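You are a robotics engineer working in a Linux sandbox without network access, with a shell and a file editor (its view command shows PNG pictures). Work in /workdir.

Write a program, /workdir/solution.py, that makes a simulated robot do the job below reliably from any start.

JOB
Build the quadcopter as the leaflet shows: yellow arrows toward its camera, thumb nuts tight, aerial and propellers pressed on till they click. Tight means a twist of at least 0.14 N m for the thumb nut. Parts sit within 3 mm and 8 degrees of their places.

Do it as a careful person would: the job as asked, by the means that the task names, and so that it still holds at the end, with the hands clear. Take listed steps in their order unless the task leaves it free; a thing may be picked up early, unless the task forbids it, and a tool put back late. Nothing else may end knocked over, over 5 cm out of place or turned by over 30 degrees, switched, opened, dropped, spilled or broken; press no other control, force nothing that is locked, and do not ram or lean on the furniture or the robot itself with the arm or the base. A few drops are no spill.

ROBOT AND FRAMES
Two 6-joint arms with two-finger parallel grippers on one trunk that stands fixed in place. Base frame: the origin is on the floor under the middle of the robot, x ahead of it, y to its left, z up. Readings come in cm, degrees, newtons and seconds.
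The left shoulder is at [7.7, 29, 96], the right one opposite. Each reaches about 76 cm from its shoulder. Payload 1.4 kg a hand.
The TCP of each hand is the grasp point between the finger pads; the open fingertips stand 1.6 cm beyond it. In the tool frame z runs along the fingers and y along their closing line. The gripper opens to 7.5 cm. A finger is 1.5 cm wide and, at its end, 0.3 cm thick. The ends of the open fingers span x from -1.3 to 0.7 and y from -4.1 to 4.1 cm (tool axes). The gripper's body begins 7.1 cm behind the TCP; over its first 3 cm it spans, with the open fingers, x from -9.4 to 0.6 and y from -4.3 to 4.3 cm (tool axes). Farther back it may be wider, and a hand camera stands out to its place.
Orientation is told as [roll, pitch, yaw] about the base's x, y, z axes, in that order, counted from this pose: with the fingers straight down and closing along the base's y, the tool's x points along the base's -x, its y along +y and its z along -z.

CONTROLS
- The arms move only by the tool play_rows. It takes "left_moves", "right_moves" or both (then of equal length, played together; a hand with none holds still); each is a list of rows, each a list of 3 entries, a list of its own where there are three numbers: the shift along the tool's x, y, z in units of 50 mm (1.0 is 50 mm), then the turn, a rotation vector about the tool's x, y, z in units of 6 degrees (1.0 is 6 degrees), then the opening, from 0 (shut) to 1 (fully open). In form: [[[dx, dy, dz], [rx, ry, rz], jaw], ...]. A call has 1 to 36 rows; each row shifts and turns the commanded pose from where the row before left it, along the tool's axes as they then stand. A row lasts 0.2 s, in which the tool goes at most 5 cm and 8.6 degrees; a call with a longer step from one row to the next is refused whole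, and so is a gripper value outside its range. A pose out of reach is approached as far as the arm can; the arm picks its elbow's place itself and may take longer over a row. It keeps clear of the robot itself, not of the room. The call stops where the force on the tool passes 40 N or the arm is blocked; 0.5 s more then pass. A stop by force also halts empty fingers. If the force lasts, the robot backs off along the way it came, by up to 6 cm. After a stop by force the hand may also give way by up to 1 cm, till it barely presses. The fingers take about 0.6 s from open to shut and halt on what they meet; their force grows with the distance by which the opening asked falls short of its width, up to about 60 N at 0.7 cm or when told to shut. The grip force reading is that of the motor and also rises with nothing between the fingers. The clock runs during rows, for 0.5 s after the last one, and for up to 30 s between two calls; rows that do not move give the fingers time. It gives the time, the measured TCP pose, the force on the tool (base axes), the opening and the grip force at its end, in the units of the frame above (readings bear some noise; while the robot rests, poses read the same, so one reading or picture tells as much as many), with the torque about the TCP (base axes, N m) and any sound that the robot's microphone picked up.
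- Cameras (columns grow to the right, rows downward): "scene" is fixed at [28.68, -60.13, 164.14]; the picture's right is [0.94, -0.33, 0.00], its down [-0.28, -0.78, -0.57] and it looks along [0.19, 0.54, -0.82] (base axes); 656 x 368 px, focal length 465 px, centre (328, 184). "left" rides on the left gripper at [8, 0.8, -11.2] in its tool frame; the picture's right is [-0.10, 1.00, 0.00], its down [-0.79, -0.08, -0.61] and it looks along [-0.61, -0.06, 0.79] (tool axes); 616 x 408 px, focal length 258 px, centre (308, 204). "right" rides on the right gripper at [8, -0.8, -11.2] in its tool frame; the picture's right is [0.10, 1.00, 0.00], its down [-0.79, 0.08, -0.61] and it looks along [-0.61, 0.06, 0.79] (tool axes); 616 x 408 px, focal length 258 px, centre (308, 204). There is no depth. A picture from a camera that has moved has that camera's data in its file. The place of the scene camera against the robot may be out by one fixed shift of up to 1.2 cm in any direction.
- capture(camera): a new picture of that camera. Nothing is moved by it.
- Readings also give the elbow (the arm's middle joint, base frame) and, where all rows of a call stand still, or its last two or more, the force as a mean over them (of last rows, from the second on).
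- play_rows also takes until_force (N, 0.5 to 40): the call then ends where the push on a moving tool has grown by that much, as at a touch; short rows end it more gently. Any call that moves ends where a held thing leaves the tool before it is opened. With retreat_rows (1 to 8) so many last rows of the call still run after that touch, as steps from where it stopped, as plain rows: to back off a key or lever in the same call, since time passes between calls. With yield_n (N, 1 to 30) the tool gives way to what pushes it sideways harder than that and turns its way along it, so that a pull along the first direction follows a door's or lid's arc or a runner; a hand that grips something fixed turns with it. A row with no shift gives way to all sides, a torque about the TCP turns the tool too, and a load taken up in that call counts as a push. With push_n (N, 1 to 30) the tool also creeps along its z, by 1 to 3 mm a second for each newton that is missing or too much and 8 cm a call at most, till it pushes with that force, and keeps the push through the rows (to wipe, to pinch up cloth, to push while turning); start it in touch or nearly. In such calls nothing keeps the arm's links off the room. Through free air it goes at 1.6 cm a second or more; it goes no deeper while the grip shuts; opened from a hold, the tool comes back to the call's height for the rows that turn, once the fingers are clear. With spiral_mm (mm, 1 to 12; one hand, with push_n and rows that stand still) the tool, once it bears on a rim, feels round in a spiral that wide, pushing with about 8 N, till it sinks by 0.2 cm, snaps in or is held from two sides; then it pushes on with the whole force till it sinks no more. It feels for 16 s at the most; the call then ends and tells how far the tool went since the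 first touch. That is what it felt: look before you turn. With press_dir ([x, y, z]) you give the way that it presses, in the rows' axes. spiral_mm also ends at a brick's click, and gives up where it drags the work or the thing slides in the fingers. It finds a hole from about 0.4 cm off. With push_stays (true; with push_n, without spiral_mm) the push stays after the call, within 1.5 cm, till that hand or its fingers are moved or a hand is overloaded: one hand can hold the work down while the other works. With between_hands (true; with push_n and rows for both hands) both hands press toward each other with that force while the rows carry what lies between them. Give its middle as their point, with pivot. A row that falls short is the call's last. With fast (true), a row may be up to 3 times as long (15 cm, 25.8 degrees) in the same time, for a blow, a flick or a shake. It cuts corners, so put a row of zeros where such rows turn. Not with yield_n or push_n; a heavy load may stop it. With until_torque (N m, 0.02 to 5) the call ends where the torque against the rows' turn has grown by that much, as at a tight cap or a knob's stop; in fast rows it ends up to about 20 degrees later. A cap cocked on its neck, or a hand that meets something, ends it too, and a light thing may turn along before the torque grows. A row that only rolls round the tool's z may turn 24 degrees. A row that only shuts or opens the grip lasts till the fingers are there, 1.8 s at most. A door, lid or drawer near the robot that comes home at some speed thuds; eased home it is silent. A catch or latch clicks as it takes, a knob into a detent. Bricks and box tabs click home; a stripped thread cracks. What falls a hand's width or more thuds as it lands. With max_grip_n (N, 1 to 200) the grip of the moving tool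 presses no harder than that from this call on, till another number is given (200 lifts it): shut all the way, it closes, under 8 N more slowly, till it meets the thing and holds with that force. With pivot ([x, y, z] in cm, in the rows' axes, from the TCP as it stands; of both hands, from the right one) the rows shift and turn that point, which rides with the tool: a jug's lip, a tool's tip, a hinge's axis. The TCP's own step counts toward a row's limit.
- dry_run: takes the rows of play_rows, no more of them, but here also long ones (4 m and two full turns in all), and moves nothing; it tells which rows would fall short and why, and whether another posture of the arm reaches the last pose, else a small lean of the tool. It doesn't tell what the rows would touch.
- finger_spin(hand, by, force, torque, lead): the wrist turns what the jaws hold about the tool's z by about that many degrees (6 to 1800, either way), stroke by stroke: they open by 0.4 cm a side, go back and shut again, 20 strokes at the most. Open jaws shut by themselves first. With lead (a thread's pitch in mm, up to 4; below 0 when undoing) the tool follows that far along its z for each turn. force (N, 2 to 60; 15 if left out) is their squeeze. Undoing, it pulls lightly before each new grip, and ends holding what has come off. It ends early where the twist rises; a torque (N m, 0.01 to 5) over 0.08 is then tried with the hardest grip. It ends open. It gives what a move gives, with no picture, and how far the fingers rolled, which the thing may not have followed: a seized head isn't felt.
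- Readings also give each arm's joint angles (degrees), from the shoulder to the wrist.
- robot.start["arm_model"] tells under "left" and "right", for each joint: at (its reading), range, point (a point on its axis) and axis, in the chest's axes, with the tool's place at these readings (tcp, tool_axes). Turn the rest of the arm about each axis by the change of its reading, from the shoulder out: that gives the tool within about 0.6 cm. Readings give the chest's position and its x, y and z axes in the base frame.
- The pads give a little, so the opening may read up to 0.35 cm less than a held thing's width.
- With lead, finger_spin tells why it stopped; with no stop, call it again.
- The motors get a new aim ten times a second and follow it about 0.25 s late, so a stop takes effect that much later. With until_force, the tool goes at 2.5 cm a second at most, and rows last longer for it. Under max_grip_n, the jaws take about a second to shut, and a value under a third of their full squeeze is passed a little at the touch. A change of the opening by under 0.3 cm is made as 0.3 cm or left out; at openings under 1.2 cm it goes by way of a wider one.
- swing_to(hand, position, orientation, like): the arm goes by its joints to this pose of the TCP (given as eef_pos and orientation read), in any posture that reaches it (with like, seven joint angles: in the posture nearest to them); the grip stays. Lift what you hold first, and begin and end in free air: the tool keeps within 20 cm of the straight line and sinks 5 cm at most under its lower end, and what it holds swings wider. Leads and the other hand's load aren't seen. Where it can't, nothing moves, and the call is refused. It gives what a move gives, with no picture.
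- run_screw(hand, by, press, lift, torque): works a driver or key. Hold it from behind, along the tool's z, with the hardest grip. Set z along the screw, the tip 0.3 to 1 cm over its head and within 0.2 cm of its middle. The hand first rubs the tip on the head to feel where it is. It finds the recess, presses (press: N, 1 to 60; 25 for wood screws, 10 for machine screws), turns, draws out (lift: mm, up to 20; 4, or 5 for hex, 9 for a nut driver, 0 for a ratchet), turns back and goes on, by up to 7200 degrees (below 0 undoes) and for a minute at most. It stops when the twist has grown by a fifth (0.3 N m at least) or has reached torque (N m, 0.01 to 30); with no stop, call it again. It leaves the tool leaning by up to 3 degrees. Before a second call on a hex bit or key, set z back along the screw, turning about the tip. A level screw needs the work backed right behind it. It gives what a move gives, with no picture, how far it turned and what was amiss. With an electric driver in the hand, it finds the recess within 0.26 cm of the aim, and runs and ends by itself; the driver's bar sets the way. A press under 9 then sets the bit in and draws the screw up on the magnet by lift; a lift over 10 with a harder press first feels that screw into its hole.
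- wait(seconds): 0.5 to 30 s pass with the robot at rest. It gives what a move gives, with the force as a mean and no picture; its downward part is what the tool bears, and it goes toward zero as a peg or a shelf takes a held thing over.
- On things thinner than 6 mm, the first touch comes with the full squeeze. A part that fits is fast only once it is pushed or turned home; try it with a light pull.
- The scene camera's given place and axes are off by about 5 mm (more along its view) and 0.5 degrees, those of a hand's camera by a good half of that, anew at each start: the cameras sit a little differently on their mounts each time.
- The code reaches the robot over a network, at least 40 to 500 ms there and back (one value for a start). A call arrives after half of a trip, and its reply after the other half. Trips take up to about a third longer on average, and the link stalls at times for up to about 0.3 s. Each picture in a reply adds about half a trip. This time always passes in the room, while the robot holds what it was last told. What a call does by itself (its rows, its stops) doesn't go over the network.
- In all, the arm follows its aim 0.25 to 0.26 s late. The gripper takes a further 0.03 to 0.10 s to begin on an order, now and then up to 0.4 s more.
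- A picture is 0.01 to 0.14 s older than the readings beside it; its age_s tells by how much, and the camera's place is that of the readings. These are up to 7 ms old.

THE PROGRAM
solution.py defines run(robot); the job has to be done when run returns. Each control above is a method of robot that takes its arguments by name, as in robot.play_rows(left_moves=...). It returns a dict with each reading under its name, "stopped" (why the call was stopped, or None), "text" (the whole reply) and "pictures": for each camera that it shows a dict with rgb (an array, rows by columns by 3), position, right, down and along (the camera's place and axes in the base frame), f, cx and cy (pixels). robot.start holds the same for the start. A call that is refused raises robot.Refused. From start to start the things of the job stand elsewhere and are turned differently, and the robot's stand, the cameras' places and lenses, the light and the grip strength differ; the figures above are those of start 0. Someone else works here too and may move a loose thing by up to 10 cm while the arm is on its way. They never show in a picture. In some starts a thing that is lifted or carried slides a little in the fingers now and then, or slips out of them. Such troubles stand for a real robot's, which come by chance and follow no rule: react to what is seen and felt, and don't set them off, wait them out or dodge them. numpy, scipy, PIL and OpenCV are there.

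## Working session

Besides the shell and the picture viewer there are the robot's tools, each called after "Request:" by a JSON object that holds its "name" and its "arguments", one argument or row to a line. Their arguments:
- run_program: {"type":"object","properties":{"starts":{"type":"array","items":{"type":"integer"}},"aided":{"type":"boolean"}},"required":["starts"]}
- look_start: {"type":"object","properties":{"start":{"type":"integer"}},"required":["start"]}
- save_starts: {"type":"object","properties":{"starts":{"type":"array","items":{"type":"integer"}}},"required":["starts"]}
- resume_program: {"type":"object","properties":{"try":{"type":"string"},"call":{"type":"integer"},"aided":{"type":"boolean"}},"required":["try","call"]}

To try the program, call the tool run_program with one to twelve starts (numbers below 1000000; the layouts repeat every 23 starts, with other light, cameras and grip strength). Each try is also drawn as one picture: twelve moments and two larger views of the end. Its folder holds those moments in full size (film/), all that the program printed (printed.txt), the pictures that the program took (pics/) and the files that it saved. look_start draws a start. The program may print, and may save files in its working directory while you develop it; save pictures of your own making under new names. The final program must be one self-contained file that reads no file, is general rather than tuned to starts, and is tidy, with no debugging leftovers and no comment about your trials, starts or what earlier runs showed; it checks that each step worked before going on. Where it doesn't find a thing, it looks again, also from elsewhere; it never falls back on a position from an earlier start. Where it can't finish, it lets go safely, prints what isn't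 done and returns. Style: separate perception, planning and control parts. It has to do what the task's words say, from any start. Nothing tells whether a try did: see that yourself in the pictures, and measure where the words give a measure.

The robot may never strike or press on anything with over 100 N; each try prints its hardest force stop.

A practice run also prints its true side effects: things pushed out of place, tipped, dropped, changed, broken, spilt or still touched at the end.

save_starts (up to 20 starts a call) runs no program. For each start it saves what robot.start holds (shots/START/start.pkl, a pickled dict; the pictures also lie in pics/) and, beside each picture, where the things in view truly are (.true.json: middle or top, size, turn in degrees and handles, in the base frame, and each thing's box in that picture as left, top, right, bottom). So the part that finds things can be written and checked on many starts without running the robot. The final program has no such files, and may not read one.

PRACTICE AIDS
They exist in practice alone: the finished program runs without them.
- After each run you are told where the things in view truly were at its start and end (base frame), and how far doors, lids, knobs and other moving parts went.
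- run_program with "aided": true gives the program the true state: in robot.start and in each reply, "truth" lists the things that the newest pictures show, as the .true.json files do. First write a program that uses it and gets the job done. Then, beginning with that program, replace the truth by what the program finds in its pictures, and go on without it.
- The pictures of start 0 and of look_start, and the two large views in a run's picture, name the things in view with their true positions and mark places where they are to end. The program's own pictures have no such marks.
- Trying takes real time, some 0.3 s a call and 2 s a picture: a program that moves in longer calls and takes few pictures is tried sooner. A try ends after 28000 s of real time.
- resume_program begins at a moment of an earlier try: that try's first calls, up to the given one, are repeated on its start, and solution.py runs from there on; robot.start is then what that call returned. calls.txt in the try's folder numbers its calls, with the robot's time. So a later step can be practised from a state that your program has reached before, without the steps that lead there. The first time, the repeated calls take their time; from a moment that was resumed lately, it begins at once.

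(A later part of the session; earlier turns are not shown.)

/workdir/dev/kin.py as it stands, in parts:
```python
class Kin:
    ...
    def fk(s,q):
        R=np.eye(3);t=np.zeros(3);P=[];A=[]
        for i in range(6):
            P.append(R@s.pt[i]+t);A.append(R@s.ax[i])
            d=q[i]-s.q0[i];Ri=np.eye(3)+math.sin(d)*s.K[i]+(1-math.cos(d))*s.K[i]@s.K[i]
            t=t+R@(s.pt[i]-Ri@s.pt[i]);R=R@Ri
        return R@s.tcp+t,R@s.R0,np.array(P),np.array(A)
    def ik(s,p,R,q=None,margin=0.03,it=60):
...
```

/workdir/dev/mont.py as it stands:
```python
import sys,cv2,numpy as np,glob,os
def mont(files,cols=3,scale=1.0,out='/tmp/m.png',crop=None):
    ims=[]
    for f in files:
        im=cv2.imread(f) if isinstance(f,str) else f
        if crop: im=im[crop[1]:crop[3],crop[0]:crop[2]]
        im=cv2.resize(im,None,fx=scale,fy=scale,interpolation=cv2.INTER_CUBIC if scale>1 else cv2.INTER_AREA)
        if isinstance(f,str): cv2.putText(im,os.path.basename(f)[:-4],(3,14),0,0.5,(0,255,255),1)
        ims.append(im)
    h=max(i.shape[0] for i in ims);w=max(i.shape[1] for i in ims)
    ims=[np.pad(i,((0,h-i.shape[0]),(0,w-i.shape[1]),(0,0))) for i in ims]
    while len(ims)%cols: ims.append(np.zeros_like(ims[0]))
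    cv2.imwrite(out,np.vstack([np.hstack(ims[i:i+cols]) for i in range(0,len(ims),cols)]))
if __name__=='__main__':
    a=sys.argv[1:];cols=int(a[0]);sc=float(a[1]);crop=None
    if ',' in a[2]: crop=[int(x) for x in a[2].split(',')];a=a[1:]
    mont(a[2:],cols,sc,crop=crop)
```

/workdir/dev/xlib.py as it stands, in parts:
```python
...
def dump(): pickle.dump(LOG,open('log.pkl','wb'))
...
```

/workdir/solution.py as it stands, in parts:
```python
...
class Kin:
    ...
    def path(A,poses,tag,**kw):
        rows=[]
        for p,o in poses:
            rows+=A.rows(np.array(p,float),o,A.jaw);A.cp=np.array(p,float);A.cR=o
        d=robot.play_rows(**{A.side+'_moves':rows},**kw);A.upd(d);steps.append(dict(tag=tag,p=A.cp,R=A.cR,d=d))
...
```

```bash
cd /workdir; for s in 0 1 2 3 4 5; do grep -v "^right_\|chest\|^  " runs/007_start$s/printed.txt | cut -c1-200; done; cat > /tmp/t.py <<'EOF'
exec(open('dev/xlib.py').read());exec(open('dev/kin.py').read())
np.set_printoptions(linewidth=250,suppress=True,precision=2)
def load(n):
    st,out,steps=pickle.load(open(f'runs/007_start{n}/x.pkl','rb'));K=Kin(st,'left')
    for s in steps:
        d=s['d'];s['q']=np.radians(np.array(d['left_joint angles'])[K.IDX]);s['qc'],_=K.ik(s['p'],s['R'],s['q'])
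        p,R,P,A=K.fk(s['q']);J=np.vstack([np.cross(A,p-P).T/100,A.T]);s['tau']=J.T@np.r_[d['left_ft_force'],d['left_moment']]
    return steps
for n in (0,3):
    S=load(n)
    for j in range(6):
        s=[x for x in S if x['tag']==f'j{j}']
        if s: print(n,j,'q',*[int(round(10*np.degrees(x['q'][j]-S[0]['qc'][j]))) for x in s]);print('    tau',*[int(round(100*x['tau'][j])) for x in s])
S=load(1)
for i in range(0,len(S),4): print(*[(10*(s['d']['left_eef_pos']-s['p'])).round(1) for s in S[i:i+4]],np.degrees(S[i+3]['qc']-S[i+3]['q']).round(1))
for s in load(4): print(s['tag'],s['p'][2].round(2),s['d']['left_eef_pos'],s['d']['left_ft_force'],np.degrees(s['qc']-s['q']).round(1),s['tau'])
EOF
python3 /tmp/t.py; python3 dev/mont.py 4 0.75 $(ls runs/007_start2/pics/*right.png | tail -n +2) $(ls runs/007_start5/pics/*.png | tail -n +4)
```

```text
99.34140706062317
87.01930856704712
55.02997970581055
126.98340964317322
clock: 24.3
left_eef_pos: [55.42, 12.89, 77.14]
left_orientation: [-0.1, -27.8, -18.9]
left_ft_force: [-8.4, 2.0, 12.8]
left_mean force: [-11.33, 3.61, 10.73]
left_moment: [0.09, 0.05, 0.02]
left_width: 0.0
left_gripper_force: 46.3
left_joint angles: [19.1, 51.8, 0.0, 80.2, 20.2, 90.0, 0.2]
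left_elbow: [27.5, 22.6, 112.29]
left joints allow a turn about the tool's z of: [120.0, -120.0]
80.18191623687744
left t 8.4 cmd [48.5  6.  79.5] [  0.  -20.  -29.5] err [ 0.16 -0.25  0.38] [-0.2 -0.6 -0.1] F [-1.7, 1.2, 2.9] w 0.0 None []
left t 13.1 cmd [50.5 -2.  79.5] [  0.  -20.  -29.5] err [-1.25  5.11  0.65] [9.2 3.8 1.7] F [-7.5, 11.3, 5.9] w 0.0 None []
clock: 13.1
left_eef_pos: [49.25, 3.11, 80.15]
left_orientation: [6.4, -12.1, -29.5]
left_ft_force: [-7.5, 11.3, 5.9]
left_moment: [0.0, -0.04, 0.01]
left_width: 0.0
left_gripper_force: 40.8
left_joint angles: [33.9, 62.6, 0.0, 49.4, 56.4, 97.3, 4.3]
left_elbow: [27.1, 15.8, 108.1]
left joints allow a turn about the tool's z of: [120.0, -110.0]
left t 15.3 cmd [48.25  5.11 87.15] [  0.  -20.  -29.5] err [ 1.26 -4.91 -0.78] [ 0.3 -0.3 -0.3] F [7.3, -6.4, -0.8] w 0.0 None []
31.329444646835327
0 0 q 0 1 3 4 5 7 9 10 10 9 8 7 6 3 4 2 0 -2 -3 -5 -6 -8 -10 -11 -10 -9 -8 -7 -5 -4 -2 -1
    tau -5 -4 28 -22 -69 -49 26 13 20 -21 -35 -12 -15 -15 4 3 -15 20 43 56 -9 -45 13 -10 -64 -36 -35 21 3 -20 -68 -15
0 1 q 0 1 1 2 4 4 6 6 6 6 6 5 5 5 5 4 1 1 0 -5 -4 -4 -5 -5 -6 -7 -8 -7 -7 -7 -7 -5
    tau 89 41 -13 -54 34 -29 97 -20 44 35 71 86 -59 41 31 5 69 84 -59 -109 21 29 30 70 -77 -34 1 66 34 -103 -66 57
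0 2 q 3 4 6 6 7 7 14 16 16 6 6 5 9 7 -1 -1 -8 -6 -9 -7 -11 -10 -11 -8 -4 -10 -9 -3 -1 -2 1 1
    tau -1 -9 301 22 210 -62 -286 -97 -61 111 91 174 -90 100 -191 88 8 233 -149 142 -266 -9 -305 81 -56 86 -88 257 117 81 -214 2
3 1 q 0 0 1 0 4 5 5 9 10 9 9 8 7 5 4 4 1 1 0 0 -5 -5 -5 -8 -8 -9 -9 -8 -9 -8 -6 -5
    tau -143 -55 124 -25 -157 147 -52 -46 23 -72 48 44 36 -35 126 18 -63 46 -78 -29 86 56 43 30 -40 -43 -17 94 -99 44 11 3
3 3 q -3 -3 -3 -1 6 5 5 11 11 12 13 11 11 2 2 3 3 -5 -6 -1 -9 -10 -8 -15 -13 -14 -13 -10 -7 -7 -7 -7
    tau 67 -17 -8 -6 184 -64 -52 69 58 15 -183 -12 63 -192 -51 32 40 223 28 -109 237 44 45 -36 226 -237 -195 33 100 24 43 11
3 4 q 0 1 1 1 6 6 10 9 10 9 10 10 7 7 -2 -1 -1 -1 -1 -4 -4 -4 -9 -9 -9 -8 -9 -9 -7 -4 -4 -4
    tau -12 7 -13 -7 -2 9 -2 -6 0 9 8 12 -1 8 8 9 8 2 1 0 11 -6 5 -1 -1 5 1 -6 -8 13 2 -2
3 5 q 2 2 3 5 5 8 8 11 11 11 9 9 5 5 2 2 1 -3 -3 -3 -3 -8 -8 -8 -8 -8 -8 -8 -4 -4 -4 -1
    tau -2 0 -5 -2 -6 -4 -4 0 -2 3 10 -2 3 -2 1 5 3 0 1 -3 5 -2 1 2 0 -1 2 4 -1 -2 5 0
[-1.   0.5  1.2] [-0.8  0.5  0.4] [-0.5 -0.8  2.8] [ 0.7 -0.8  4.6] [ 0.   0.3  0.3 -0.3  0.1 -0. ]
[-0.1 -1.8 -0.7] [-0.  -1.1 -1.7] [ 0.5 -1.6  0.9] [-1.1 -2.1 -0.8] [-0.2  0.  -0.2  0.2 -0.  -0. ]
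[-1.2 -2.4  0.2] [ 0.6 -1.1 -0.6] [ 0.4 -0.7 -0.1] [ 0.7 -1.   2.4] [-0.   0.1  0.3 -0.1 -0.1  0.1]
[-0.8 -2.2 -0.6] [-1.1  0.3  0.7] [ 1.5 -1.5  2.7] [-0.9 -0.5 -1.5] [-0.  -0.  -0.2  0.1 -0.1 -0. ]
[ 0.8 -0.7  1. ] [-0.1  0.4 -0.8] [ 1.2 -0.2  1.1] [-0.9 -0.2 -2.4] [ 0.   0.1 -0.7  0.5  0.2  0.2]
[-1.7 -2.3 -3.5] [-1.4  0.3 -2.3] [-0.1 -0.2  0.6] [ 1.1 -0.3  1.5] [-0.   0.3 -0.2  0.4 -0.   0.1]
[ 0.9  2.1 -1.1] [-0.8  0.5 -1.3] [0.9 0.1 2. ] [ 0.  -0.3  0.8] [-0.   0.2 -0.2  0.2  0.1  0.1]
[-0.3 -2.8 -6.7] [-2.1  0.1 -0.9] [ 0.8 -0.4  0.5] [ 0.2  0.3 -0.7] [ 0.1  0.2 -0.6  0.6  0.4  0.2]
[ 0.1 -0.2  1.1] [ 0.1 -1.8 -0.5] [-0.8  0.6 -4.6] [-1.5  1.3 -4.5] [ 0.2  0.4 -1.8  1.1  0.3  0.2]
[-0.2  0.8 -0. ] [-0.6  0.4 -1.5] [-1.7 -0.4 -3.2] [0.4 0.5 0.2] [ 0.1  0.1 -0.3  0.2  0.2  0.3]
press 77.4 [54.92, 12.77, 77.73] [-5.9, 1.4, 1.7] [-0.2  0.5 -0.1 -0.3 -0.2 -0.4] [ 0.28  0.27  1.66  1.27 -0.06  0.06]
press 77.15 [54.92, 12.9, 77.34] [-1.0, -0.4, 1.0] [-0.1  0.3 -0.  -0.4 -0.1 -0.3] [ 0.34 -0.29  0.05  0.17 -0.06  0.03]
press 76.9 [55.0, 12.9, 77.2] [-5.0, 1.6, 0.8] [-0.   0.3  0.2 -0.5 -0.1 -0.3] [ 0.07  0.57  1.63  1.12  0.03 -0.03]
press 76.65 [55.04, 12.9, 77.04] [-0.7, 0.5, 1.0] [-0.   0.4  0.2 -0.5 -0.1 -0.3] [-0.18 -0.29  0.05  0.16  0.07  0.03]
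press 76.4 [55.04, 12.89, 77.0] [-4.3, 1.2, 3.5] [-0.   0.6  0.3 -0.9 -0.1 -0.3] [ 0.15 -0.88  0.58  0.75 -0.01 -0.01]
press 76.15 [55.05, 12.91, 77.0] [-2.1, 0.3, 4.2] [-0.   0.9  0.4 -1.3 -0.1 -0.2] [ 0.21 -1.75 -0.55  0.08 -0.01 -0.02]
press 75.9 [55.07, 12.94, 76.94] [-1.6, 0.4, 5.0] [-0.   1.2  0.4 -1.6 -0.1 -0.2] [ 0.01 -2.13 -0.84  0.02  0.06  0.04]
press 75.65 [55.06, 12.93, 76.92] [-2.1, 1.3, 6.5] [-0.   1.5  0.5 -2.  -0.1 -0.3] [-0.35 -2.7  -0.98  0.1   0.17  0.01]
press 75.4 [55.06, 12.92, 76.9] [-1.9, 0.2, 6.8] [-0.   1.8  0.5 -2.3 -0.1 -0.3] [ 0.22 -2.92 -1.23 -0.01 -0.07  0.03]
press 75.15 [55.05, 12.91, 76.88] [-9.8, 2.7, 7.8] [-0.   2.   0.7 -2.7 -0.1 -0.3] [ 0.31 -1.91  1.39  1.74 -0.1   0.07]
press 74.9 [55.04, 12.87, 76.84] [-5.6, 1.8, 9.1] [-0.1  2.4  0.7 -3.  -0.1 -0.3] [ 0.05 -3.33 -0.49  0.7  -0.    0.03]
press 74.65 [55.04, 12.87, 76.84] [-6.9, 1.7, 9.9] [-0.1  2.7  0.7 -3.3 -0.1 -0.3] [ 0.34 -3.57 -0.37  0.83 -0.08  0.02]
press 74.4 [55.06, 12.9, 76.81] [-7.6, 3.1, 9.6] [-0.   2.9  0.8 -3.7 -0.1 -0.3] [-0.25 -3.18  0.15  1.14  0.1  -0.  ]
press 74.15 [55.06, 12.88, 76.79] [-7.4, 2.0, 12.2] [-0.1  3.2  0.8 -4.1 -0.1 -0.3] [ 0.3  -4.53 -0.77  0.85 -0.07 -0.  ]
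up 75.0 [55.06, 12.9, 76.89] [-3.0, -0.3, 7.0] [-0.   2.2  0.7 -2.9 -0.1 -0.3] [ 0.63 -2.8  -0.92  0.23 -0.16  0.06]
up 76.0 [55.06, 12.92, 76.99] [0.8, -1.1, 3.7] [-0.   1.2  0.4 -1.4  0.  -0.2] [ 0.39 -1.96 -1.4  -0.46 -0.1   0.03]
up 77.0 [55.05, 12.92, 77.07] [2.4, -1.3, -0.7] [-0.   0.1  0.  -0.   0.  -0.2] [ 0.2  -0.11 -0.71 -0.51 -0.04  0.04]
up 79.0 [54.67, 12.93, 78.57] [-3.9, 1.3, -0.9] [-0.1 -0.3 -0.3 -0.1  0.  -0.3] [ 0.05  1.08  1.64  0.94  0.01 -0.04]
x 76.8 [55.31, 12.94, 77.29] [-3.9, 1.0, 0.8] [ 0.1  0.3  0.6 -0.5  0.  -0.2] [ 0.11  0.4   1.24  0.9  -0.01  0.06]
pushn 76.8 [55.42, 12.89, 77.14] [-8.4, 2.0, 12.8] [ 0.1 -1.9  5.2 -5.5  0.  -0.2] [ 0.43 -4.73 -0.68  1.14 -0.08  0.02]
up 80.14 [55.36, 12.82, 77.39] [4.3, -2.4, 1.3] [-0.1 -2.7 -1.9  4.5 -0.  -0. ] [ 0.43 -1.46 -1.99 -1.13 -0.11  0.04]
```

View /tmp/m.png

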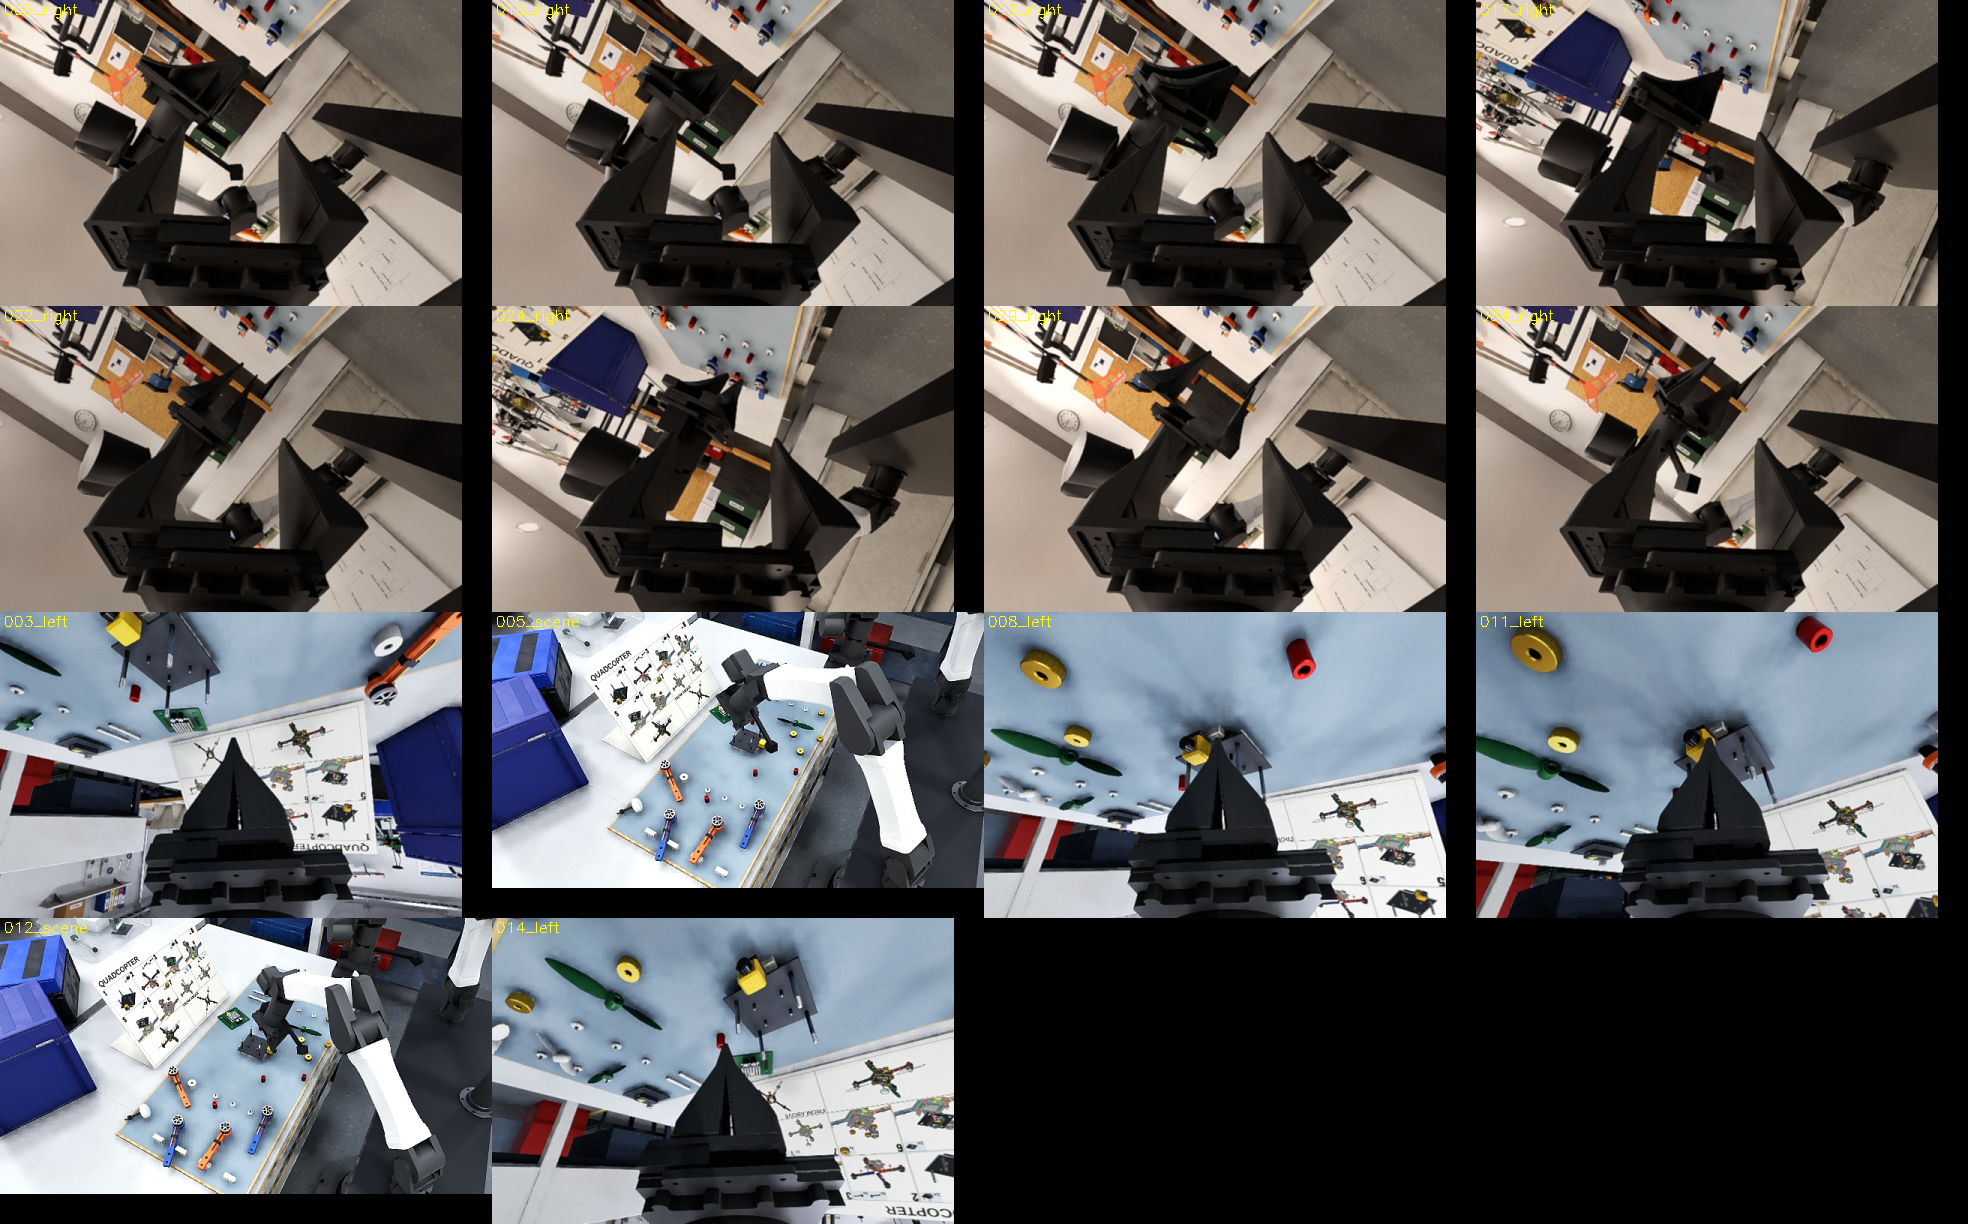

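```bash
cd /workdir
mkdir -p src; cat > src/10_geometry.py <<'EOF'
"""Builds the quadcopter of the leaflet with two arms and their hand cameras.

Lengths are in cm and angles in radians unless a name says otherwise. A pose is a 4 x 4 matrix in
the robot's base frame.
"""
import itertools
import math

import cv2
import numpy as np
from scipy.spatial import ConvexHull
from scipy.spatial.transform import Rotation

# ======================================================================================== geometry

X, Y, Z = np.eye(3)
rad = np.radians
norm = np.linalg.norm


def unit(v):
    return v / np.maximum(norm(v, axis=-1, keepdims=True), 1e-9)


def wrap(angle):
    return (angle + np.pi) % (2 * np.pi) - np.pi


def skew(v):
    s = np.zeros(np.shape(v)[:-1] + (3, 3))
    s[..., 0, 1], s[..., 0, 2], s[..., 1, 2] = -v[..., 2], v[..., 1], -v[..., 0]
    return s - np.swapaxes(s, -1, -2)


def pose(rotation=np.eye(3), position=(0, 0, 0)):
    rotation, position = np.asarray(rotation, float), np.asarray(position, float)
    t = np.zeros(np.broadcast_shapes(rotation.shape[:-2], position.shape[:-1]) + (4, 4))
    t[..., :3, :3], t[..., :3, 3], t[..., 3, 3] = rotation, position, 1
    return t


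def shift(x=0.0, y=0.0, z=0.0):
    return pose(position=np.stack(np.broadcast_arrays(x, y, z), -1))


def turn(axis, angle, about=(0, 0, 0)):
    """The pose that turns about the unit vector axis through the point about."""
    k, a = skew(np.asarray(axis, float)), np.asarray(angle, float)[..., None, None]
    r = np.eye(3) + np.sin(a) * k + (1 - np.cos(a)) * (k @ k)
    about = np.asarray(about, float)
    return pose(r, about - (r @ about[..., None])[..., 0])


def inverse(t):
    r = np.swapaxes(t[..., :3, :3], -1, -2)
    return pose(r, -(r @ t[..., :3, 3:])[..., 0])


def apply(t, points):
    points = np.asarray(points, float)
    if points.ndim == 1:
        return t[..., :3, :3] @ points + t[..., :3, 3]
    return points @ np.swapaxes(t[..., :3, :3], -1, -2) + t[..., None, :3, 3]


def rotvec(r):
    return Rotation.from_matrix(r[..., :3, :3]).as_rotvec()


def nudge(step):
    """The pose of a shift step[:3] and a rotation vector step[3:]."""
    return pose(Rotation.from_rotvec(step[3:]).as_matrix(), step[:3])


def offset(a, b):
    """The step for which a @ nudge(step) is b."""
    d = inverse(a) @ b
    return np.r_[d[:3, 3], rotvec(d)]


def adjoint(t):
    """Maps a small step in the axes of pose t to the same motion in the base frame."""
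    r = t[:3, :3]
    return np.block([[r, skew(t[:3, 3]) @ r], [np.zeros((3, 3)), r]])


def moved(t, by):
    return pose(position=by) @ t


def heading(v):
    return np.arctan2(v[..., 1], v[..., 0])


def angle_between(a, b):
    return np.arccos(np.clip(np.sum(unit(a) * unit(b), -1), -1, 1))


def blend(a, b, count):
    """Poses at equal steps after a, up to b."""
    share = np.arange(1, count + 1)[:, None] / count
    spin = Rotation.from_rotvec(share * rotvec(a[:3, :3].T @ b[:3, :3])).as_matrix()
    return pose(a[:3, :3] @ spin, a[:3, 3] + share * (b[:3, 3] - a[:3, 3]))


class Solid:
    """A convex solid of one material; top names another material for its upper face."""

    def __init__(self, corners, material, top=None):
        self.corners, self.material, self.top = np.asarray(corners, float), material, top

    def placed(self, t):
        return Solid(apply(t, self.corners), self.material, self.top)


def box(xs, ys, zs, material, top=None):
    return Solid(list(itertools.product(xs, ys, zs)), material, top)


def lathe(profile, material, top=None, at=(0, 0), sides=20):
    """A round solid about an upright axis, from (radius, height) pairs."""
    a = np.arange(sides) * 2 * np.pi / sides
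    grow = 2 / (1 + math.cos(math.pi / sides))
    rings = [np.c_[at[0] + r * grow * np.cos(a), at[1] + r * grow * np.sin(a), np.full(sides, z)]
             for r, z in profile]
    return Solid(np.vstack(rings), material, top)


def rod(radius, zs, material, top=None, at=(0, 0), sides=20):
    return lathe([(radius, z) for z in zs], material, top, at, sides)


def prism(outline, zs, material):
    return Solid([(x, y, z) for x, y in outline for z in zs], material)


class Shape:
    """A rigid union of convex solids, with points along its edges and on its faces."""
    SPACING = 0.22

    def __init__(self, solids):
        planes, materials, self.starts, edges, skin = [], [], [], [], []
        for solid in solids:
            first = len(planes)
            self.starts.append(first)
            hull = ConvexHull(solid.corners)
            same = np.abs(hull.equations[:, None] - hull.equations).max(-1) < 1e-4
            kept, face = np.unique(same.argmax(1), return_inverse=True)
            planes += list(hull.equations[kept])
            materials += [solid.top if solid.top and plane[2] > 0.95 else solid.material
                          for plane in hull.equations[kept]]
            edges += self._edge_points(hull, face + first)
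            skin += self._face_points(hull, face + first)
        planes, edges, skin = np.array(planes), np.vstack(edges), np.vstack(skin)
        self.normals, self.levels, self.materials = planes[:, :3], -planes[:, 3], np.array(materials)
        self.corners = np.vstack([solid.corners for solid in solids])
        self.low, self.high = self.corners.min(0), self.corners.max(0)
        self.middle = (self.low + self.high) / 2
        self.radius = norm(self.corners - self.middle, axis=1).max()
        edges = edges[self.depth(edges[:, :3]) < 0.02]
        self.edge_points, self.edge_tangents = edges[:, :3], edges[:, 3:6]
        self.edge_faces, self.edge_lengths = edges[:, 6:8].astype(int), edges[:, 8]
        faces = skin[:, 3].astype(int)
        bare = self.depth(skin[:, :3] + 0.02 * self.normals[faces]) < 0
        self.skin_points, self.skin_faces = skin[bare, :3], faces[bare]
        cloud = np.vstack([self.corners, self.edge_points, self.skin_points])
        self.cloud = cloud[np.unique(np.round(cloud / 0.3), axis=0, return_index=True)[1]]

    def _edge_points(self, hull, face):
        out = []
        for i, (corners, neighbours) in enumerate(zip(hull.simplices, hull.neighbors)):
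            for k, j in enumerate(neighbours):
                if face[i] < face[j]:
                    a, b = hull.points[np.delete(corners, k)]
                    length = norm(b - a)
                    n = max(1, round(length / self.SPACING))
                    along = a + (np.arange(n)[:, None] + 0.5) / n * (b - a)
                    out.append(np.c_[along, np.tile([*(b - a) / length, face[i], face[j], length / n], (n, 1))])
        return out

    def _face_points(self, hull, face):
        a, b, c = np.swapaxes(hull.points[hull.simplices], 0, 1)
        area = np.cumsum(norm(np.cross(b - a, c - a), axis=1) / 2)
        k = np.arange(max(4, int(area[-1] / 0.08))) + 0.5
        i = np.searchsorted(area, k / len(k) * area[-1])
        s, t = np.sqrt(k * 0.7548777 % 1)[:, None], (k * 0.5698403 % 1)[:, None]
        return [np.c_[a[i] * (1 - s) + s * (b[i] * (1 - t) + c[i] * t), face[i]]]

    def depth(self, points):
        """How far points lie inside the shape; outside, at most their distance, negated."""
        outside = np.maximum.reduceat(points @ self.normals.T - self.levels, self.starts, axis=-1)
        return -outside.min(-1)

    def cast(self, origin, directions):
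        """The range and the face at which rays from origin meet the shape (inf, -1 if they miss)."""
        ranges, faces = np.full(len(directions), np.inf), np.full(len(directions), -1)
        origins = np.broadcast_to(origin, directions.shape)
        ends = (np.stack([self.low, self.high])[:, None] - origins) / (directions + 1e-12)
        near = np.flatnonzero(ends.min(0).max(1) <= ends.max(0).min(1))
        if len(near):
            rate = directions[near].astype(np.float32) @ self.normals.T.astype(np.float32) + 1e-12
            room = self.levels - (origin if np.ndim(origin) == 1 else origin[near]) @ self.normals.T
            reach = room.astype(np.float32) / rate
            entries = np.where(rate < 0, reach, -np.inf)
            enter = np.maximum.reduceat(entries, self.starts, axis=1)
            leave = np.minimum.reduceat(np.where(rate > 0, reach, np.inf), self.starts, axis=1)
            first = np.where((enter <= leave) & (enter > 0), enter, np.inf).min(1)
            ranges[near] = first
            faces[near] = np.where(np.isfinite(first), (entries == first[:, None]).argmax(1), -1)
        return ranges, faces
EOF
cat > src/30_kinematics.py <<'EOF'


# ====================================================================================== kinematics

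SIDES = ("left", "right")
FINGERS_DOWN = np.diag([-1.0, 1.0, -1.0])
MOVING_JOINTS = [0, 1, 3, 4, 5, 6]


def read_pose(reply, side):
    spin = Rotation.from_euler("xyz", reply[side + "_orientation"], degrees=True).as_matrix()
    return pose(spin @ FINGERS_DOWN, reply[side + "_eef_pos"])


def read_joints(reply, side):
    return rad(reply[side + "_joint angles"])[MOVING_JOINTS]


def lens_pose(picture):
    axes = np.array([picture["right"], picture["down"], picture["along"]]).T
    return pose(Rotation.from_matrix(axes).as_matrix(), picture["position"])


class Chain:
    """One arm's joints, and the calibration that leads from its readings to where it truly is.

    The calibration holds six joint offsets, the give of four joints under the hand's weight, and the
    step from the camera's stated place on the hand to its true one.
    """
    STRETCHED = rad([0, 90, 0, 0, 90, 0])
    USUAL = np.r_[np.zeros(6), rad([0.03, 0.0, 0.04, 0.06]), np.zeros(6)]
    SPREAD = np.r_[rad([1, 1.5, 1.5, 2.5, 2, 2]), rad([0.01, 0.01, 0.03, 0.04]), [0.25] * 3, rad([0.3] * 3)]

    def __init__(self, start, side):
        model = start["arm_model"][side]
        chest = pose(np.array(start["chest axes"]).T, start["chest position"])
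        self.side, self.sign = side, 1 if side == "left" else -1
        self.rest = rad(model["at"])[MOVING_JOINTS]
        self.limits = rad(model["range"])[MOVING_JOINTS]
        self.points = apply(chest, np.array(model["point"])[MOVING_JOINTS])
        self.axes = unit(np.array(model["axis"])[MOVING_JOINTS] @ chest[:3, :3].T)
        self.tool = chest @ pose(Rotation.from_matrix(np.array(model["tool_axes"]).T).as_matrix(), model["tcp"])
        self.mount = inverse(read_pose(start, side)) @ lens_pose(start["pictures"][side])
        self.calibration = self.USUAL.copy()
        tool, points, _ = self.forward(self.STRETCHED)
        self.foot = np.r_[points[0, :2], points[1, 2]]
        upper, fore = points[2] - points[1], points[3] - points[2]
        wrist = np.array([points[4, 0], points[5, 1], points[5, 2]])
        self.lengths = points[1, 0] - points[0, 0], norm(upper), norm(fore), wrist[0] - points[3, 0]
        self.crook = math.atan2(fore[2], fore[0])
        self.wrist = apply(inverse(tool), wrist)

    def forward(self, joints):
        """The tool's pose, and a point on and the direction of each joint's axis."""
        t, points, axes = np.eye(4), [], []
        for i in range(6):
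            t = t @ turn(self.axes[i], joints[..., i] - self.rest[i], self.points[i])
            points.append(apply(t, self.points[i]))
            axes.append(t[..., :3, :3] @ self.axes[i])
        return t @ self.tool, np.stack(points, -2), np.stack(axes, -2)

    def _solve(self, tool):
        """Joint angles for tool poses, and how much longer the arm could stretch there."""
        step, upper, fore, hand = self.lengths
        wrist = apply(tool, self.wrist) - self.foot
        swing = heading(wrist)
        r = turn(Z, -swing)[..., :3, :3] @ tool[..., :3, :3]
        pitch = np.arctan2(-r[..., 2, 2], r[..., 0, 2])
        side = np.arcsin(np.clip(r[..., 1, 2], -1, 1))
        roll = np.arctan2(-r[..., 1, 0], r[..., 1, 1])
        out = np.hypot(wrist[..., 0], wrist[..., 1]) - step - hand * np.cos(pitch)
        up = wrist[..., 2] + hand * np.sin(pitch)
        span = np.hypot(out, up)
        bend = np.arccos(np.clip((span ** 2 - upper ** 2 - fore ** 2) / (2 * upper * fore), -1, 1))
        shoulder = np.arctan2(out, up) - np.arctan2(fore * np.sin(bend), upper + fore * np.cos(bend))
        elbow = bend + self.crook
        joints = np.stack([-self.sign * swing, shoulder, elbow, wrap(pitch + np.pi / 2 - shoulder - elbow),
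                           np.pi / 2 + self.sign * side, -self.sign * roll], -1)
        return joints, upper + fore - span

    def _loads(self, joints):
        """The lever of the hand's weight about the four joints that give under it."""
        tool, points, axes = self.forward(joints)
        lever = apply(tool, [-3, 0, -9])[..., None, :] - points
        return np.sum(axes * np.cross(lever, -Z), -1)[..., 1:5]

    def slack(self, joints):
        """True joint angles less the read ones."""
        error = np.zeros(np.shape(joints)) + self.calibration[:6]
        error[..., 1:5] += self.calibration[6:10] * self._loads(joints)
        return error

    def joints_for(self, tool):
        """The joint readings at which the tool truly has these poses, and the room left to the
        nearest limit, in cm at the tool (below 0: out of reach)."""
        true, spare = self._solve(tool)
        joints = true - self.slack(true)
        to_limit = np.minimum(joints - self.limits[:, 0], self.limits[:, 1] - joints).min(-1)
        to_straight = joints[..., 2] - self.crook - rad(12)
        return joints, np.minimum(np.minimum(spare - 0.25, 10 * to_straight), 20 * to_limit)

    def true_tool(self, joints):
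        return self.forward(joints + self.slack(joints))[0]

    def corrected(self, read, joints):
        """The true pose of the tool when it reads so."""
        return self.true_tool(joints) @ inverse(self.forward(joints)[0]) @ read

    def true_mount(self):
        return self.mount @ nudge(self.calibration[10:])

    def sensitivity(self, joints):
        """The motion of the tool in the base frame for each of the first ten calibration values."""
        _, points, axes = self.forward(joints + self.slack(joints))
        motion = np.hstack([np.cross(points, axes), axes]).T
        return np.hstack([motion, motion[:, 1:5] * self._loads(joints)])
EOF
cat > build.sh <<'EOF'
#!/bin/bash
# usage: build.sh [extra files]  -> solution.py
cd /workdir; cat src/*.py "$@" > solution.py
EOF
chmod +x build.sh; cat > dev/env.py <<'EOF'
import glob,pickle,sys,os,time
os.environ['OPENBLAS_NUM_THREADS']='1'
for _f in sorted(glob.glob('/workdir/src/*.py')): exec(compile(open(_f).read(),_f,'exec'))
np.set_printoptions(linewidth=200,suppress=True,precision=2)
sys.path.insert(0,'/workdir/dev')
from mont import mont
EOF
cat > /tmp/t.py <<'EOF'
exec(open('dev/env.py').read())
st,out=pickle.load(open(f'runs/005_start0/cal.pkl','rb'))
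for side in SIDES:
    C=Chain(st,side);print(C.lengths,C.wrist,C.foot,np.degrees(C.crook),C.mount[:3,3])
    E=[]
    for o in out:
        if o['side']==side:
            q=read_joints(o['d'],side);T=read_pose(o['d'],side);j,sp=C._solve(T);E.append(np.r_[np.degrees(j-q),offset(C.forward(j)[0],T)[:3]])
    print(np.abs(E).max(0)); print(C._loads(q))
EOF
python3 /tmp/t.py
```

```text
(np.float64(2.004814822364171), np.float64(26.396138125301576), np.float64(25.217238158708824), np.float64(7.401763732845126)) [ -4.4   -0.   -16.63] [ 6.   30.   95.99] 13.778043453686932 [  7.97   0.82 -11.16]
[  0.06   0.1    0.21   0.19   0.1  175.36   8.79   4.38   0.01]
[36.81 27.05  3.46  0.56]
(np.float64(2.0026159188547368), np.float64(26.403342601544686), np.float64(25.228109347257853), np.float64(7.397603149567303)) [ -4.4    0.   -16.63] [  6.02 -30.    95.99] 13.747527820155835 [  7.97  -0.77 -11.1 ]
[  0.11   0.16   0.28   0.2    0.08 234.67   8.78   4.42   0.01]
[41.3  25.83  4.42 -1.87]
```

```bash
cd /workdir; sed -i 's/np.pi \/ 2 + self.sign \* side, -self.sign \* roll/np.pi \/ 2 + self.sign * side, self.sign * roll/; s/rad(\[0.03, 0.0, 0.04, 0.06\])/rad([0.008, 0.0, 0.035, 0.06])/' src/30_kinematics.py; python3 /tmp/t.py
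cat > src/40_views.py <<'EOF'


# ============================================================================ perception: pictures

class View:
    """A picture from a hand's camera, with the readings of the moment it was taken."""

    def __init__(self, chain, picture, reply):
        self.chain, self.side = chain, chain.side
        self.rgb = picture["rgb"]
        self.focal, self.centre = picture["f"], np.array([picture["cx"], picture["cy"]]) - 0.5
        self.size = np.array(self.rgb.shape[1::-1])
        self.joints, self.width = read_joints(reply, self.side), reply[self.side + "_width"]
        self.read = lens_pose(picture) @ inverse(chain.mount)
        self.fix = np.eye(4)
        self.refresh()

    def refresh(self):
        """Takes up the calibration and this picture's own fix, a small step in the tool's axes."""
        self.tool = self.chain.corrected(self.read, self.joints) @ self.fix
        self.lens = self.tool @ self.chain.true_mount()
        self.eye = self.lens[:3, 3]

    def project(self, points):
        """The pixels of points and their distances along the view."""
        local = (points - self.eye) @ self.lens[:3, :3]
        return self.centre + self.focal * local[..., :2] / np.maximum(local[..., 2:], 0.5), local[..., 2]

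    def rays(self, pixels):
        flat = (np.asarray(pixels, float) - self.centre) / self.focal
        return unit(np.concatenate([flat, np.ones_like(flat[..., :1])], -1) @ self.lens[:3, :3].T)

    def on_level(self, pixels, height):
        rays = self.rays(pixels)
        return self.eye + rays * ((height - self.eye[2]) / np.minimum(rays[..., 2], -1e-3))[..., None]

    def covers(self, pixels, border=2):
        return np.all((pixels > border) & (pixels < self.size - 1 - border), -1)

    def pixel_rates(self, points):
        """The change of the pixels of points with their motion (n x 2 x 3)."""
        local = (points - self.eye) @ self.lens[:3, :3]
        depth = np.maximum(local[:, 2], 0.5)
        rates = np.zeros((len(points), 2, 3))
        rates[:, 0, 0] = rates[:, 1, 1] = 1
        rates[:, :, 2] = -local[:, :2] / depth[:, None]
        return rates @ self.lens[:3, :3].T * (self.focal / depth)[:, None, None]

    def sensitivity(self):
        """The motion of the lens in the base frame for each value of the arm's calibration."""
        return np.hstack([self.chain.sensitivity(self.joints), adjoint(self.lens)])


def match_features(views):
    """Follows small features from picture to picture: rows of (view, feature, column, row)."""
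    finder, found = cv2.SIFT_create(1200, contrastThreshold=0.02), []
    for view in views:
        keys, marks = finder.detectAndCompute(cv2.cvtColor(view.rgb, cv2.COLOR_RGB2GRAY), view.clear_of_hand())
        found.append((np.array([key.pt for key in keys]) - 0.25, np.sqrt(marks / marks.sum(1, keepdims=True))))
    leader = {}

    def root(key):
        while leader.setdefault(key, key) != key:
            key = leader[key]
        return key

    for i, j in itertools.combinations(range(len(views)), 2):
        likeness = found[i][1] @ found[j][1].T
        best = likeness.argmax(1)
        second, first = np.sqrt(np.maximum(2 - 2 * np.partition(likeness, -2, axis=1)[:, -2:], 0)).T
        a = np.flatnonzero((first < 0.75 * second) & (likeness.argmax(0)[best] == np.arange(len(best))))
        rays_a, rays_b = views[i].rays(found[i][0][a]), views[j].rays(found[j][0][best[a]])
        across = np.cross(unit(views[j].eye - views[i].eye), rays_a)
        a = a[np.abs(np.sum(across * rays_b, 1)) < 0.15]
        if len(a) < 12:
            continue
        flat = [(found[k][0][rows] - views[k].centre) / views[k].focal for k, rows in ((i, a), (j, best[a]))]
        essential, agree = cv2.findEssentialMat(*flat, np.eye(3), cv2.USAC_ACCURATE, 0.999, 1 / views[i].focal)
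        if essential is not None and agree.sum() >= 12:
            for k in a[agree.ravel() > 0]:
                leader[root((i, k))] = root((j, best[k]))
    tracks = {}
    for key in list(leader):
        tracks.setdefault(root(key), []).append(key)
    tracks = [t for t in tracks.values() if len({i for i, _ in t}) == len(t)]
    return np.array([(i, n, *found[i][0][k]) for n, track in enumerate(tracks) for i, k in track])


def calibrate_on_features(views, chains):
    """Finds the arms' calibration that lets the rays to each matched feature meet."""
    rows = match_features(views)
    which, track, pixels = rows[:, 0].astype(int), rows[:, 1].astype(int), rows[:, 2:]
    groups = [np.flatnonzero(which == i) for i in range(len(views))]
    count, size = track.max() + 1, len(Chain.USUAL)
    rays, eyes = np.zeros((2, len(rows), 3))
    for view, group in zip(views, groups):
        rays[group], eyes[group] = view.rays(pixels[group]), view.eye
    across = np.eye(3) - rays[:, :, None] * rays[:, None]
    normal, right = np.zeros((count, 3, 3)), np.zeros((count, 3))
    np.add.at(normal, track, across + 0.003 * np.eye(3))
    np.add.at(right, track, (across @ eyes[..., None])[..., 0] + 0.003 * (eyes + 50 * rays))
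    points = np.linalg.solve(normal, right[..., None])[..., 0]
    stiffness = np.tile(Chain.SPREAD, 2) ** -2
    for tolerance in np.maximum(25 * 0.8 ** np.arange(24), 0.8):
        misses, depths = np.zeros((len(rows), 2)), np.zeros(len(rows))
        by_point, by_arm = np.zeros((len(rows), 2, 3)), np.zeros((len(rows), 2, 2 * size))
        for view, group in zip(views, groups):
            at = points[track[group]]
            misses[group], depths[group] = view.project(at)
            by_point[group] = rates = view.pixel_rates(at)
            first = SIDES.index(view.side) * size
            by_arm[group, :, first:first + size] = np.concatenate([-rates, rates @ skew(at)], 2) @ view.sensitivity()
        misses -= pixels
        weights = ((depths > 5) / np.hypot(tolerance, norm(misses, axis=1)))[:, None, None]
        by_point, by_arm, misses = by_point * weights, by_arm * weights, misses[..., None] * weights
        own, shared = np.zeros((count, 3, 3)), np.zeros((count, 3, 2 * size + 1))
        np.add.at(own, track, np.swapaxes(by_point, 1, 2) @ by_point)
        np.add.at(shared, track, np.swapaxes(by_point, 1, 2) @ np.concatenate([by_arm, misses], 2))
        solved = np.linalg.solve(own * (1 + 1e-4 * np.eye(3)) + 1e-4 * np.eye(3), shared)
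        flat = np.concatenate([by_arm, misses], 2).reshape(-1, 2 * size + 1)
        system = flat.T @ flat - shared.reshape(-1, 2 * size + 1).T @ solved.reshape(-1, 2 * size + 1)
        drift = np.concatenate([chains[side].calibration - Chain.USUAL for side in SIDES])
        step = -np.linalg.solve(system[:-1, :-1] + np.diag(stiffness), system[:-1, -1] + stiffness * drift)
        points -= solved[..., -1] + solved[..., :-1] @ step
        for side, part in zip(SIDES, step.reshape(2, -1)):
            chains[side].calibration += part
        for view in views:
            view.refresh()
EOF
cat > /tmp/t.py <<'EOF'
exec(open('dev/env.py').read())
def clear(self):
    m=np.full(self.rgb.shape[:2],255,np.uint8)
    cv2.fillPoly(m,[np.int32([[235,155],[252,155],[255,285],[365,285],[365,155],[385,155],[515,290],[480,408],[150,408],[115,295]])],0);return m
View.clear_of_hand=clear
for s in (0,3,9):
    st,out=pickle.load(open(f'runs/005_start{s}/cal.pkl','rb'))
    for sel in (slice(0,None,4),slice(1,None,4),slice(None)):
        ch={k:Chain(st,k) for k in SIDES};V=[View(ch[o['side']],o['pic'],o['d']) for o in out[sel]]
        t=time.time();calibrate_on_features(V,ch);print(s,len(V),round(time.time()-t,1))
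        for k in SIDES: c=ch[k].calibration;print('   ',np.degrees(c[:6]),np.degrees(c[6:10])*100,c[10:13],np.degrees(c[13:]))
    pickle.dump({k:ch[k].calibration for k in SIDES},open(f'runs/005_start{s}/calib.pkl','wb'))
EOF
python3 /tmp/t.py
```

```text
(np.float64(2.004814822364171), np.float64(26.396138125301576), np.float64(25.217238158708824), np.float64(7.401763732845126)) [ -4.4   -0.   -16.63] [ 6.   30.   95.99] 13.778043453686932 [  7.97   0.82 -11.16]
[0.06 0.1  0.21 0.19 0.1  0.09 0.02 0.02 0.01]
[36.81 27.05  3.46  0.56]
(np.float64(2.0026159188547368), np.float64(26.403342601544686), np.float64(25.228109347257853), np.float64(7.397603149567303)) [ -4.4    0.   -16.63] [  6.02 -30.    95.99] 13.747527820155835 [  7.97  -0.77 -11.1 ]
[0.11 0.16 0.28 0.2  0.08 0.09 0.03 0.03 0.01]
[41.3  25.83  4.42 -1.87]
0 13 1.0
    [-1.01  0.6  -0.37  4.06 -1.11 -1.16] [1.22 0.35 4.71 5.87] [ 0.02 -0.1  -0.02] [0.02 0.09 0.1 ]
    [ 0.32  0.38  0.71  0.78 -0.02  2.58] [ 0.8  -0.11  2.2   5.5 ] [-0.07  0.13  0.47] [-0.01 -0.18 -0.04]
0 13 1.0
    [-1.75  0.63  0.36  4.04 -0.78 -0.97] [ 1.36 -0.31  2.02 10.22] [ 0.09 -0.06 -0.4 ] [ 0.03 -0.1  -0.09]
    [ 1.71  3.   -2.35  1.57 -0.49  2.54] [ 1.21 -1.01  0.38  3.51] [-0.49  0.48  0.15] [-0.1  -0.79 -0.32]
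0 52 6.6
    [-1.41  1.03  0.98  3.4  -0.84 -1.08] [ 1.01 -2.49  6.74  4.54] [ 0.16 -0.27 -0.19] [-0.32 -0.16 -0.02]
    [0.98 0.11 0.37 1.82 0.02 2.49] [ 2.01 -2.27  6.47 11.71] [-0.06  0.12  0.59] [ 0.2  -0.31 -0.03]
3 13 1.1
    [-1.6   1.1   1.14  1.29 -0.75  0.02] [0.08 0.   4.33 8.68] [-0.42  0.17 -0.09] [-0.08 -0.02  0.15]
    [ 1.11  0.63  1.11 -1.28 -1.37 -0.96] [1.21 0.69 5.33 7.49] [0.03 0.13 0.16] [ 0.17 -0.17 -0.16]
3 13 1.2
    [-2.28  0.14  0.88  2.19 -0.53  0.28] [ 1.74 -0.16  2.86  6.54] [-0.46  0.34 -0.48] [-0.04 -0.08  0.11]
    [ 1.24  2.61 -2.36  0.8  -1.91 -1.41] [ 1.32 -1.03  2.73  4.58] [-0.48  0.1  -0.12] [-0.07 -0.69 -0.39]
3 52 7.5
    [-1.61 -0.07  1.83  2.19 -0.67  0.14] [ 1.78 -4.05  6.56  2.71] [-0.41  0.34 -0.39] [-0.08 -0.08  0.21]
    [ 0.7  -0.2   0.61  0.33 -1.14 -1.14] [ 1.67 -1.27  6.21  7.47] [-0.15 -0.06  0.07] [ 0.12 -0.06 -0.  ]
9 13 1.0
    [ 0.45  1.12  0.24 -3.29  0.55  0.36] [0.65 0.06 3.02 8.39] [ 0.06  0.21 -0.12] [ 0.1   0.03 -0.01]
    [-0.11  0.07 -0.36 -1.46  0.05 -1.34] [ 1.46 -0.18  2.19  6.41] [-0.26 -0.37 -0.17] [0.2  0.02 0.09]
9 13 1.0
    [-0.29  0.34 -0.49 -1.85  0.98  0.41] [ 1.32 -0.15  3.59  6.37] [-0.02  0.19 -0.17] [ 0.06 -0.18 -0.15]
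    [ 0.13 -0.01  0.19 -3.08 -0.72 -1.19] [0.55 0.22 6.   4.15] [-0.22 -0.23  0.14] [ 0.95 -0.02  0.03]
9 52 6.3
    [ 0.52  1.23 -0.48 -2.08  0.86  0.35] [ 0.37 -0.93  3.28  5.55] [-0.02  0.16 -0.18] [-0.01 -0.06 -0.17]
    [-0.41  0.32  0.59 -2.45 -0.39 -1.16] [ 1.   -1.07  2.74  3.27] [-0.27 -0.24 -0.44] [ 0.1  -0.01 -0.05]
```

```bash
cd /workdir; cat > dev/data.py <<'EOF'
def load_views(s,extra=True):
    st,out=pickle.load(open(f'/workdir/runs/005_start{s}/cal.pkl','rb'))
    ch={k:Chain(st,k) for k in SIDES};cal=pickle.load(open(f'/workdir/runs/005_start{s}/calib.pkl','rb'))
    for k in SIDES: ch[k].calibration=cal[k]
    V=[View(ch[o['side']],o['pic'],o['d']) for o in out]
    if s==0 and extra:
        last=None
        for d in pickle.load(open('/workdir/runs/004_start0/log.pkl','rb'))[2:]:
            if 'clock' in d: last=d
            else:
                for k,p in d['pictures'].items(): V.append(View(ch[k],p,last))
        for o in pickle.load(open('/workdir/runs/006_start0/x.pkl','rb'))[1]: V.append(View(ch[o['side']],o['pic'],o['d']))
    return st,ch,V
def section(view,o,a,b,ra,rb,k=50,gamma=0.7):
    """warp picture on the plane o+s*a+t*b"""
    s=np.arange(ra[0],ra[1],1/k);t=np.arange(rb[1],rb[0],-1/k)
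    P=np.asarray(o)+s[None,:,None]*a+t[:,None,None]*b;uv,_=view.project(P)
    im=cv2.remap(view.rgb[...,::-1].copy(),uv[...,0].astype(np.float32),uv[...,1].astype(np.float32),cv2.INTER_CUBIC)
    im=(255*(im/255.)**gamma).astype(np.uint8)
    for x in range(math.ceil(ra[0]),math.ceil(ra[1])):
        for y in range(math.ceil(rb[0]),math.ceil(rb[1])):
            cv2.drawMarker(im,(int((x-ra[0])*k),int((rb[1]-y)*k)),(255,0,255) if x and y else (0,255,0),cv2.MARKER_CROSS,5)
    return im
def best_views(V,p,d,n=1,w=1.0):
    sc=[]
    for i,v in enumerate(V):
        uv,z=v.project(np.asarray(p,float));r=v.eye-p
        ok=v.covers(uv,35) and z>0 and (uv[1]<125 or abs(uv[0]-308)>200 or (abs(uv[0]-308)>130 and uv[1]<170))
        sc.append(-1e9 if not ok else -np.log(z)-w*2*angle_between(r,d))
    return [V[i] for i in np.argsort(sc)[::-1][:n]]
EOF
cat > /tmp/t.py <<'EOF'
exec(open('dev/env.py').read());exec(open('dev/data.py').read())
st,ch,V=load_views(0)
ims=[]
def top(c,yaw,z,r=5,ry=None,k=45):
    T=turn(Z,rad(yaw));v=best_views(V,np.r_[c,z],Z,w=.7)[0];print(c,v.eye-np.r_[c,z]);return section(v,np.r_[c,z],T[:3,0],T[:3,1],(-r,r),(-(ry or r),ry or r),k)
def side(c,yaw,z0,z1,r=5,k=45,w=.6):
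    T=turn(Z,rad(yaw));p=np.r_[c,(z0+z1)/2];v=max(best_views(V,p,T[:3,1],w=w)+best_views(V,p,-T[:3,1],w=w),key=lambda v:abs(unit(v.eye-p)@T[:3,1])/norm(v.eye-p)**.5);print(c,(v.eye-p)@T[:3,:3]);return section(v,np.r_[c,75],T[:3,0],Z,(-r,r),(z0-75,z1-75),k)
ims=[top([56,0],0,77.2,7,5),side([56,0],90,74,83,7),top([62,37.3],-90,77.8,7,3),side([62,37.3],-90,74,82,7),top([68.4,5.5],100,75.2,7,5),top([61.5,-9.7],146,75.3,7,5),side([61.5,-9.7],146,74,80,7),side([57.2,23.5],139+90,74,80,7),top([50.1,-28.6],79,75.8,7,3)]
mont(ims,3,1)
EOF
python3 /tmp/t.py
```

```text
[56, 0] [-9.12 -0.75 15.04]
[56, 0] [-13.91  23.6   12.85]
[62, 37.3] [-20.39   2.14  19.82]
[62, 37.3] [ -2.14 -20.39  19.62]
[68.4, 5.5] [-17.47   8.83  15.25]
[61.5, -9.7] [-11.92  -4.42  13.  ]
[61.5, -9.7] [ 7.41 10.34 11.3 ]
[57.2, 23.5] [  9.49 -21.12  16.02]
[50.1, -28.6] [-3.85  4.86 12.61]
```

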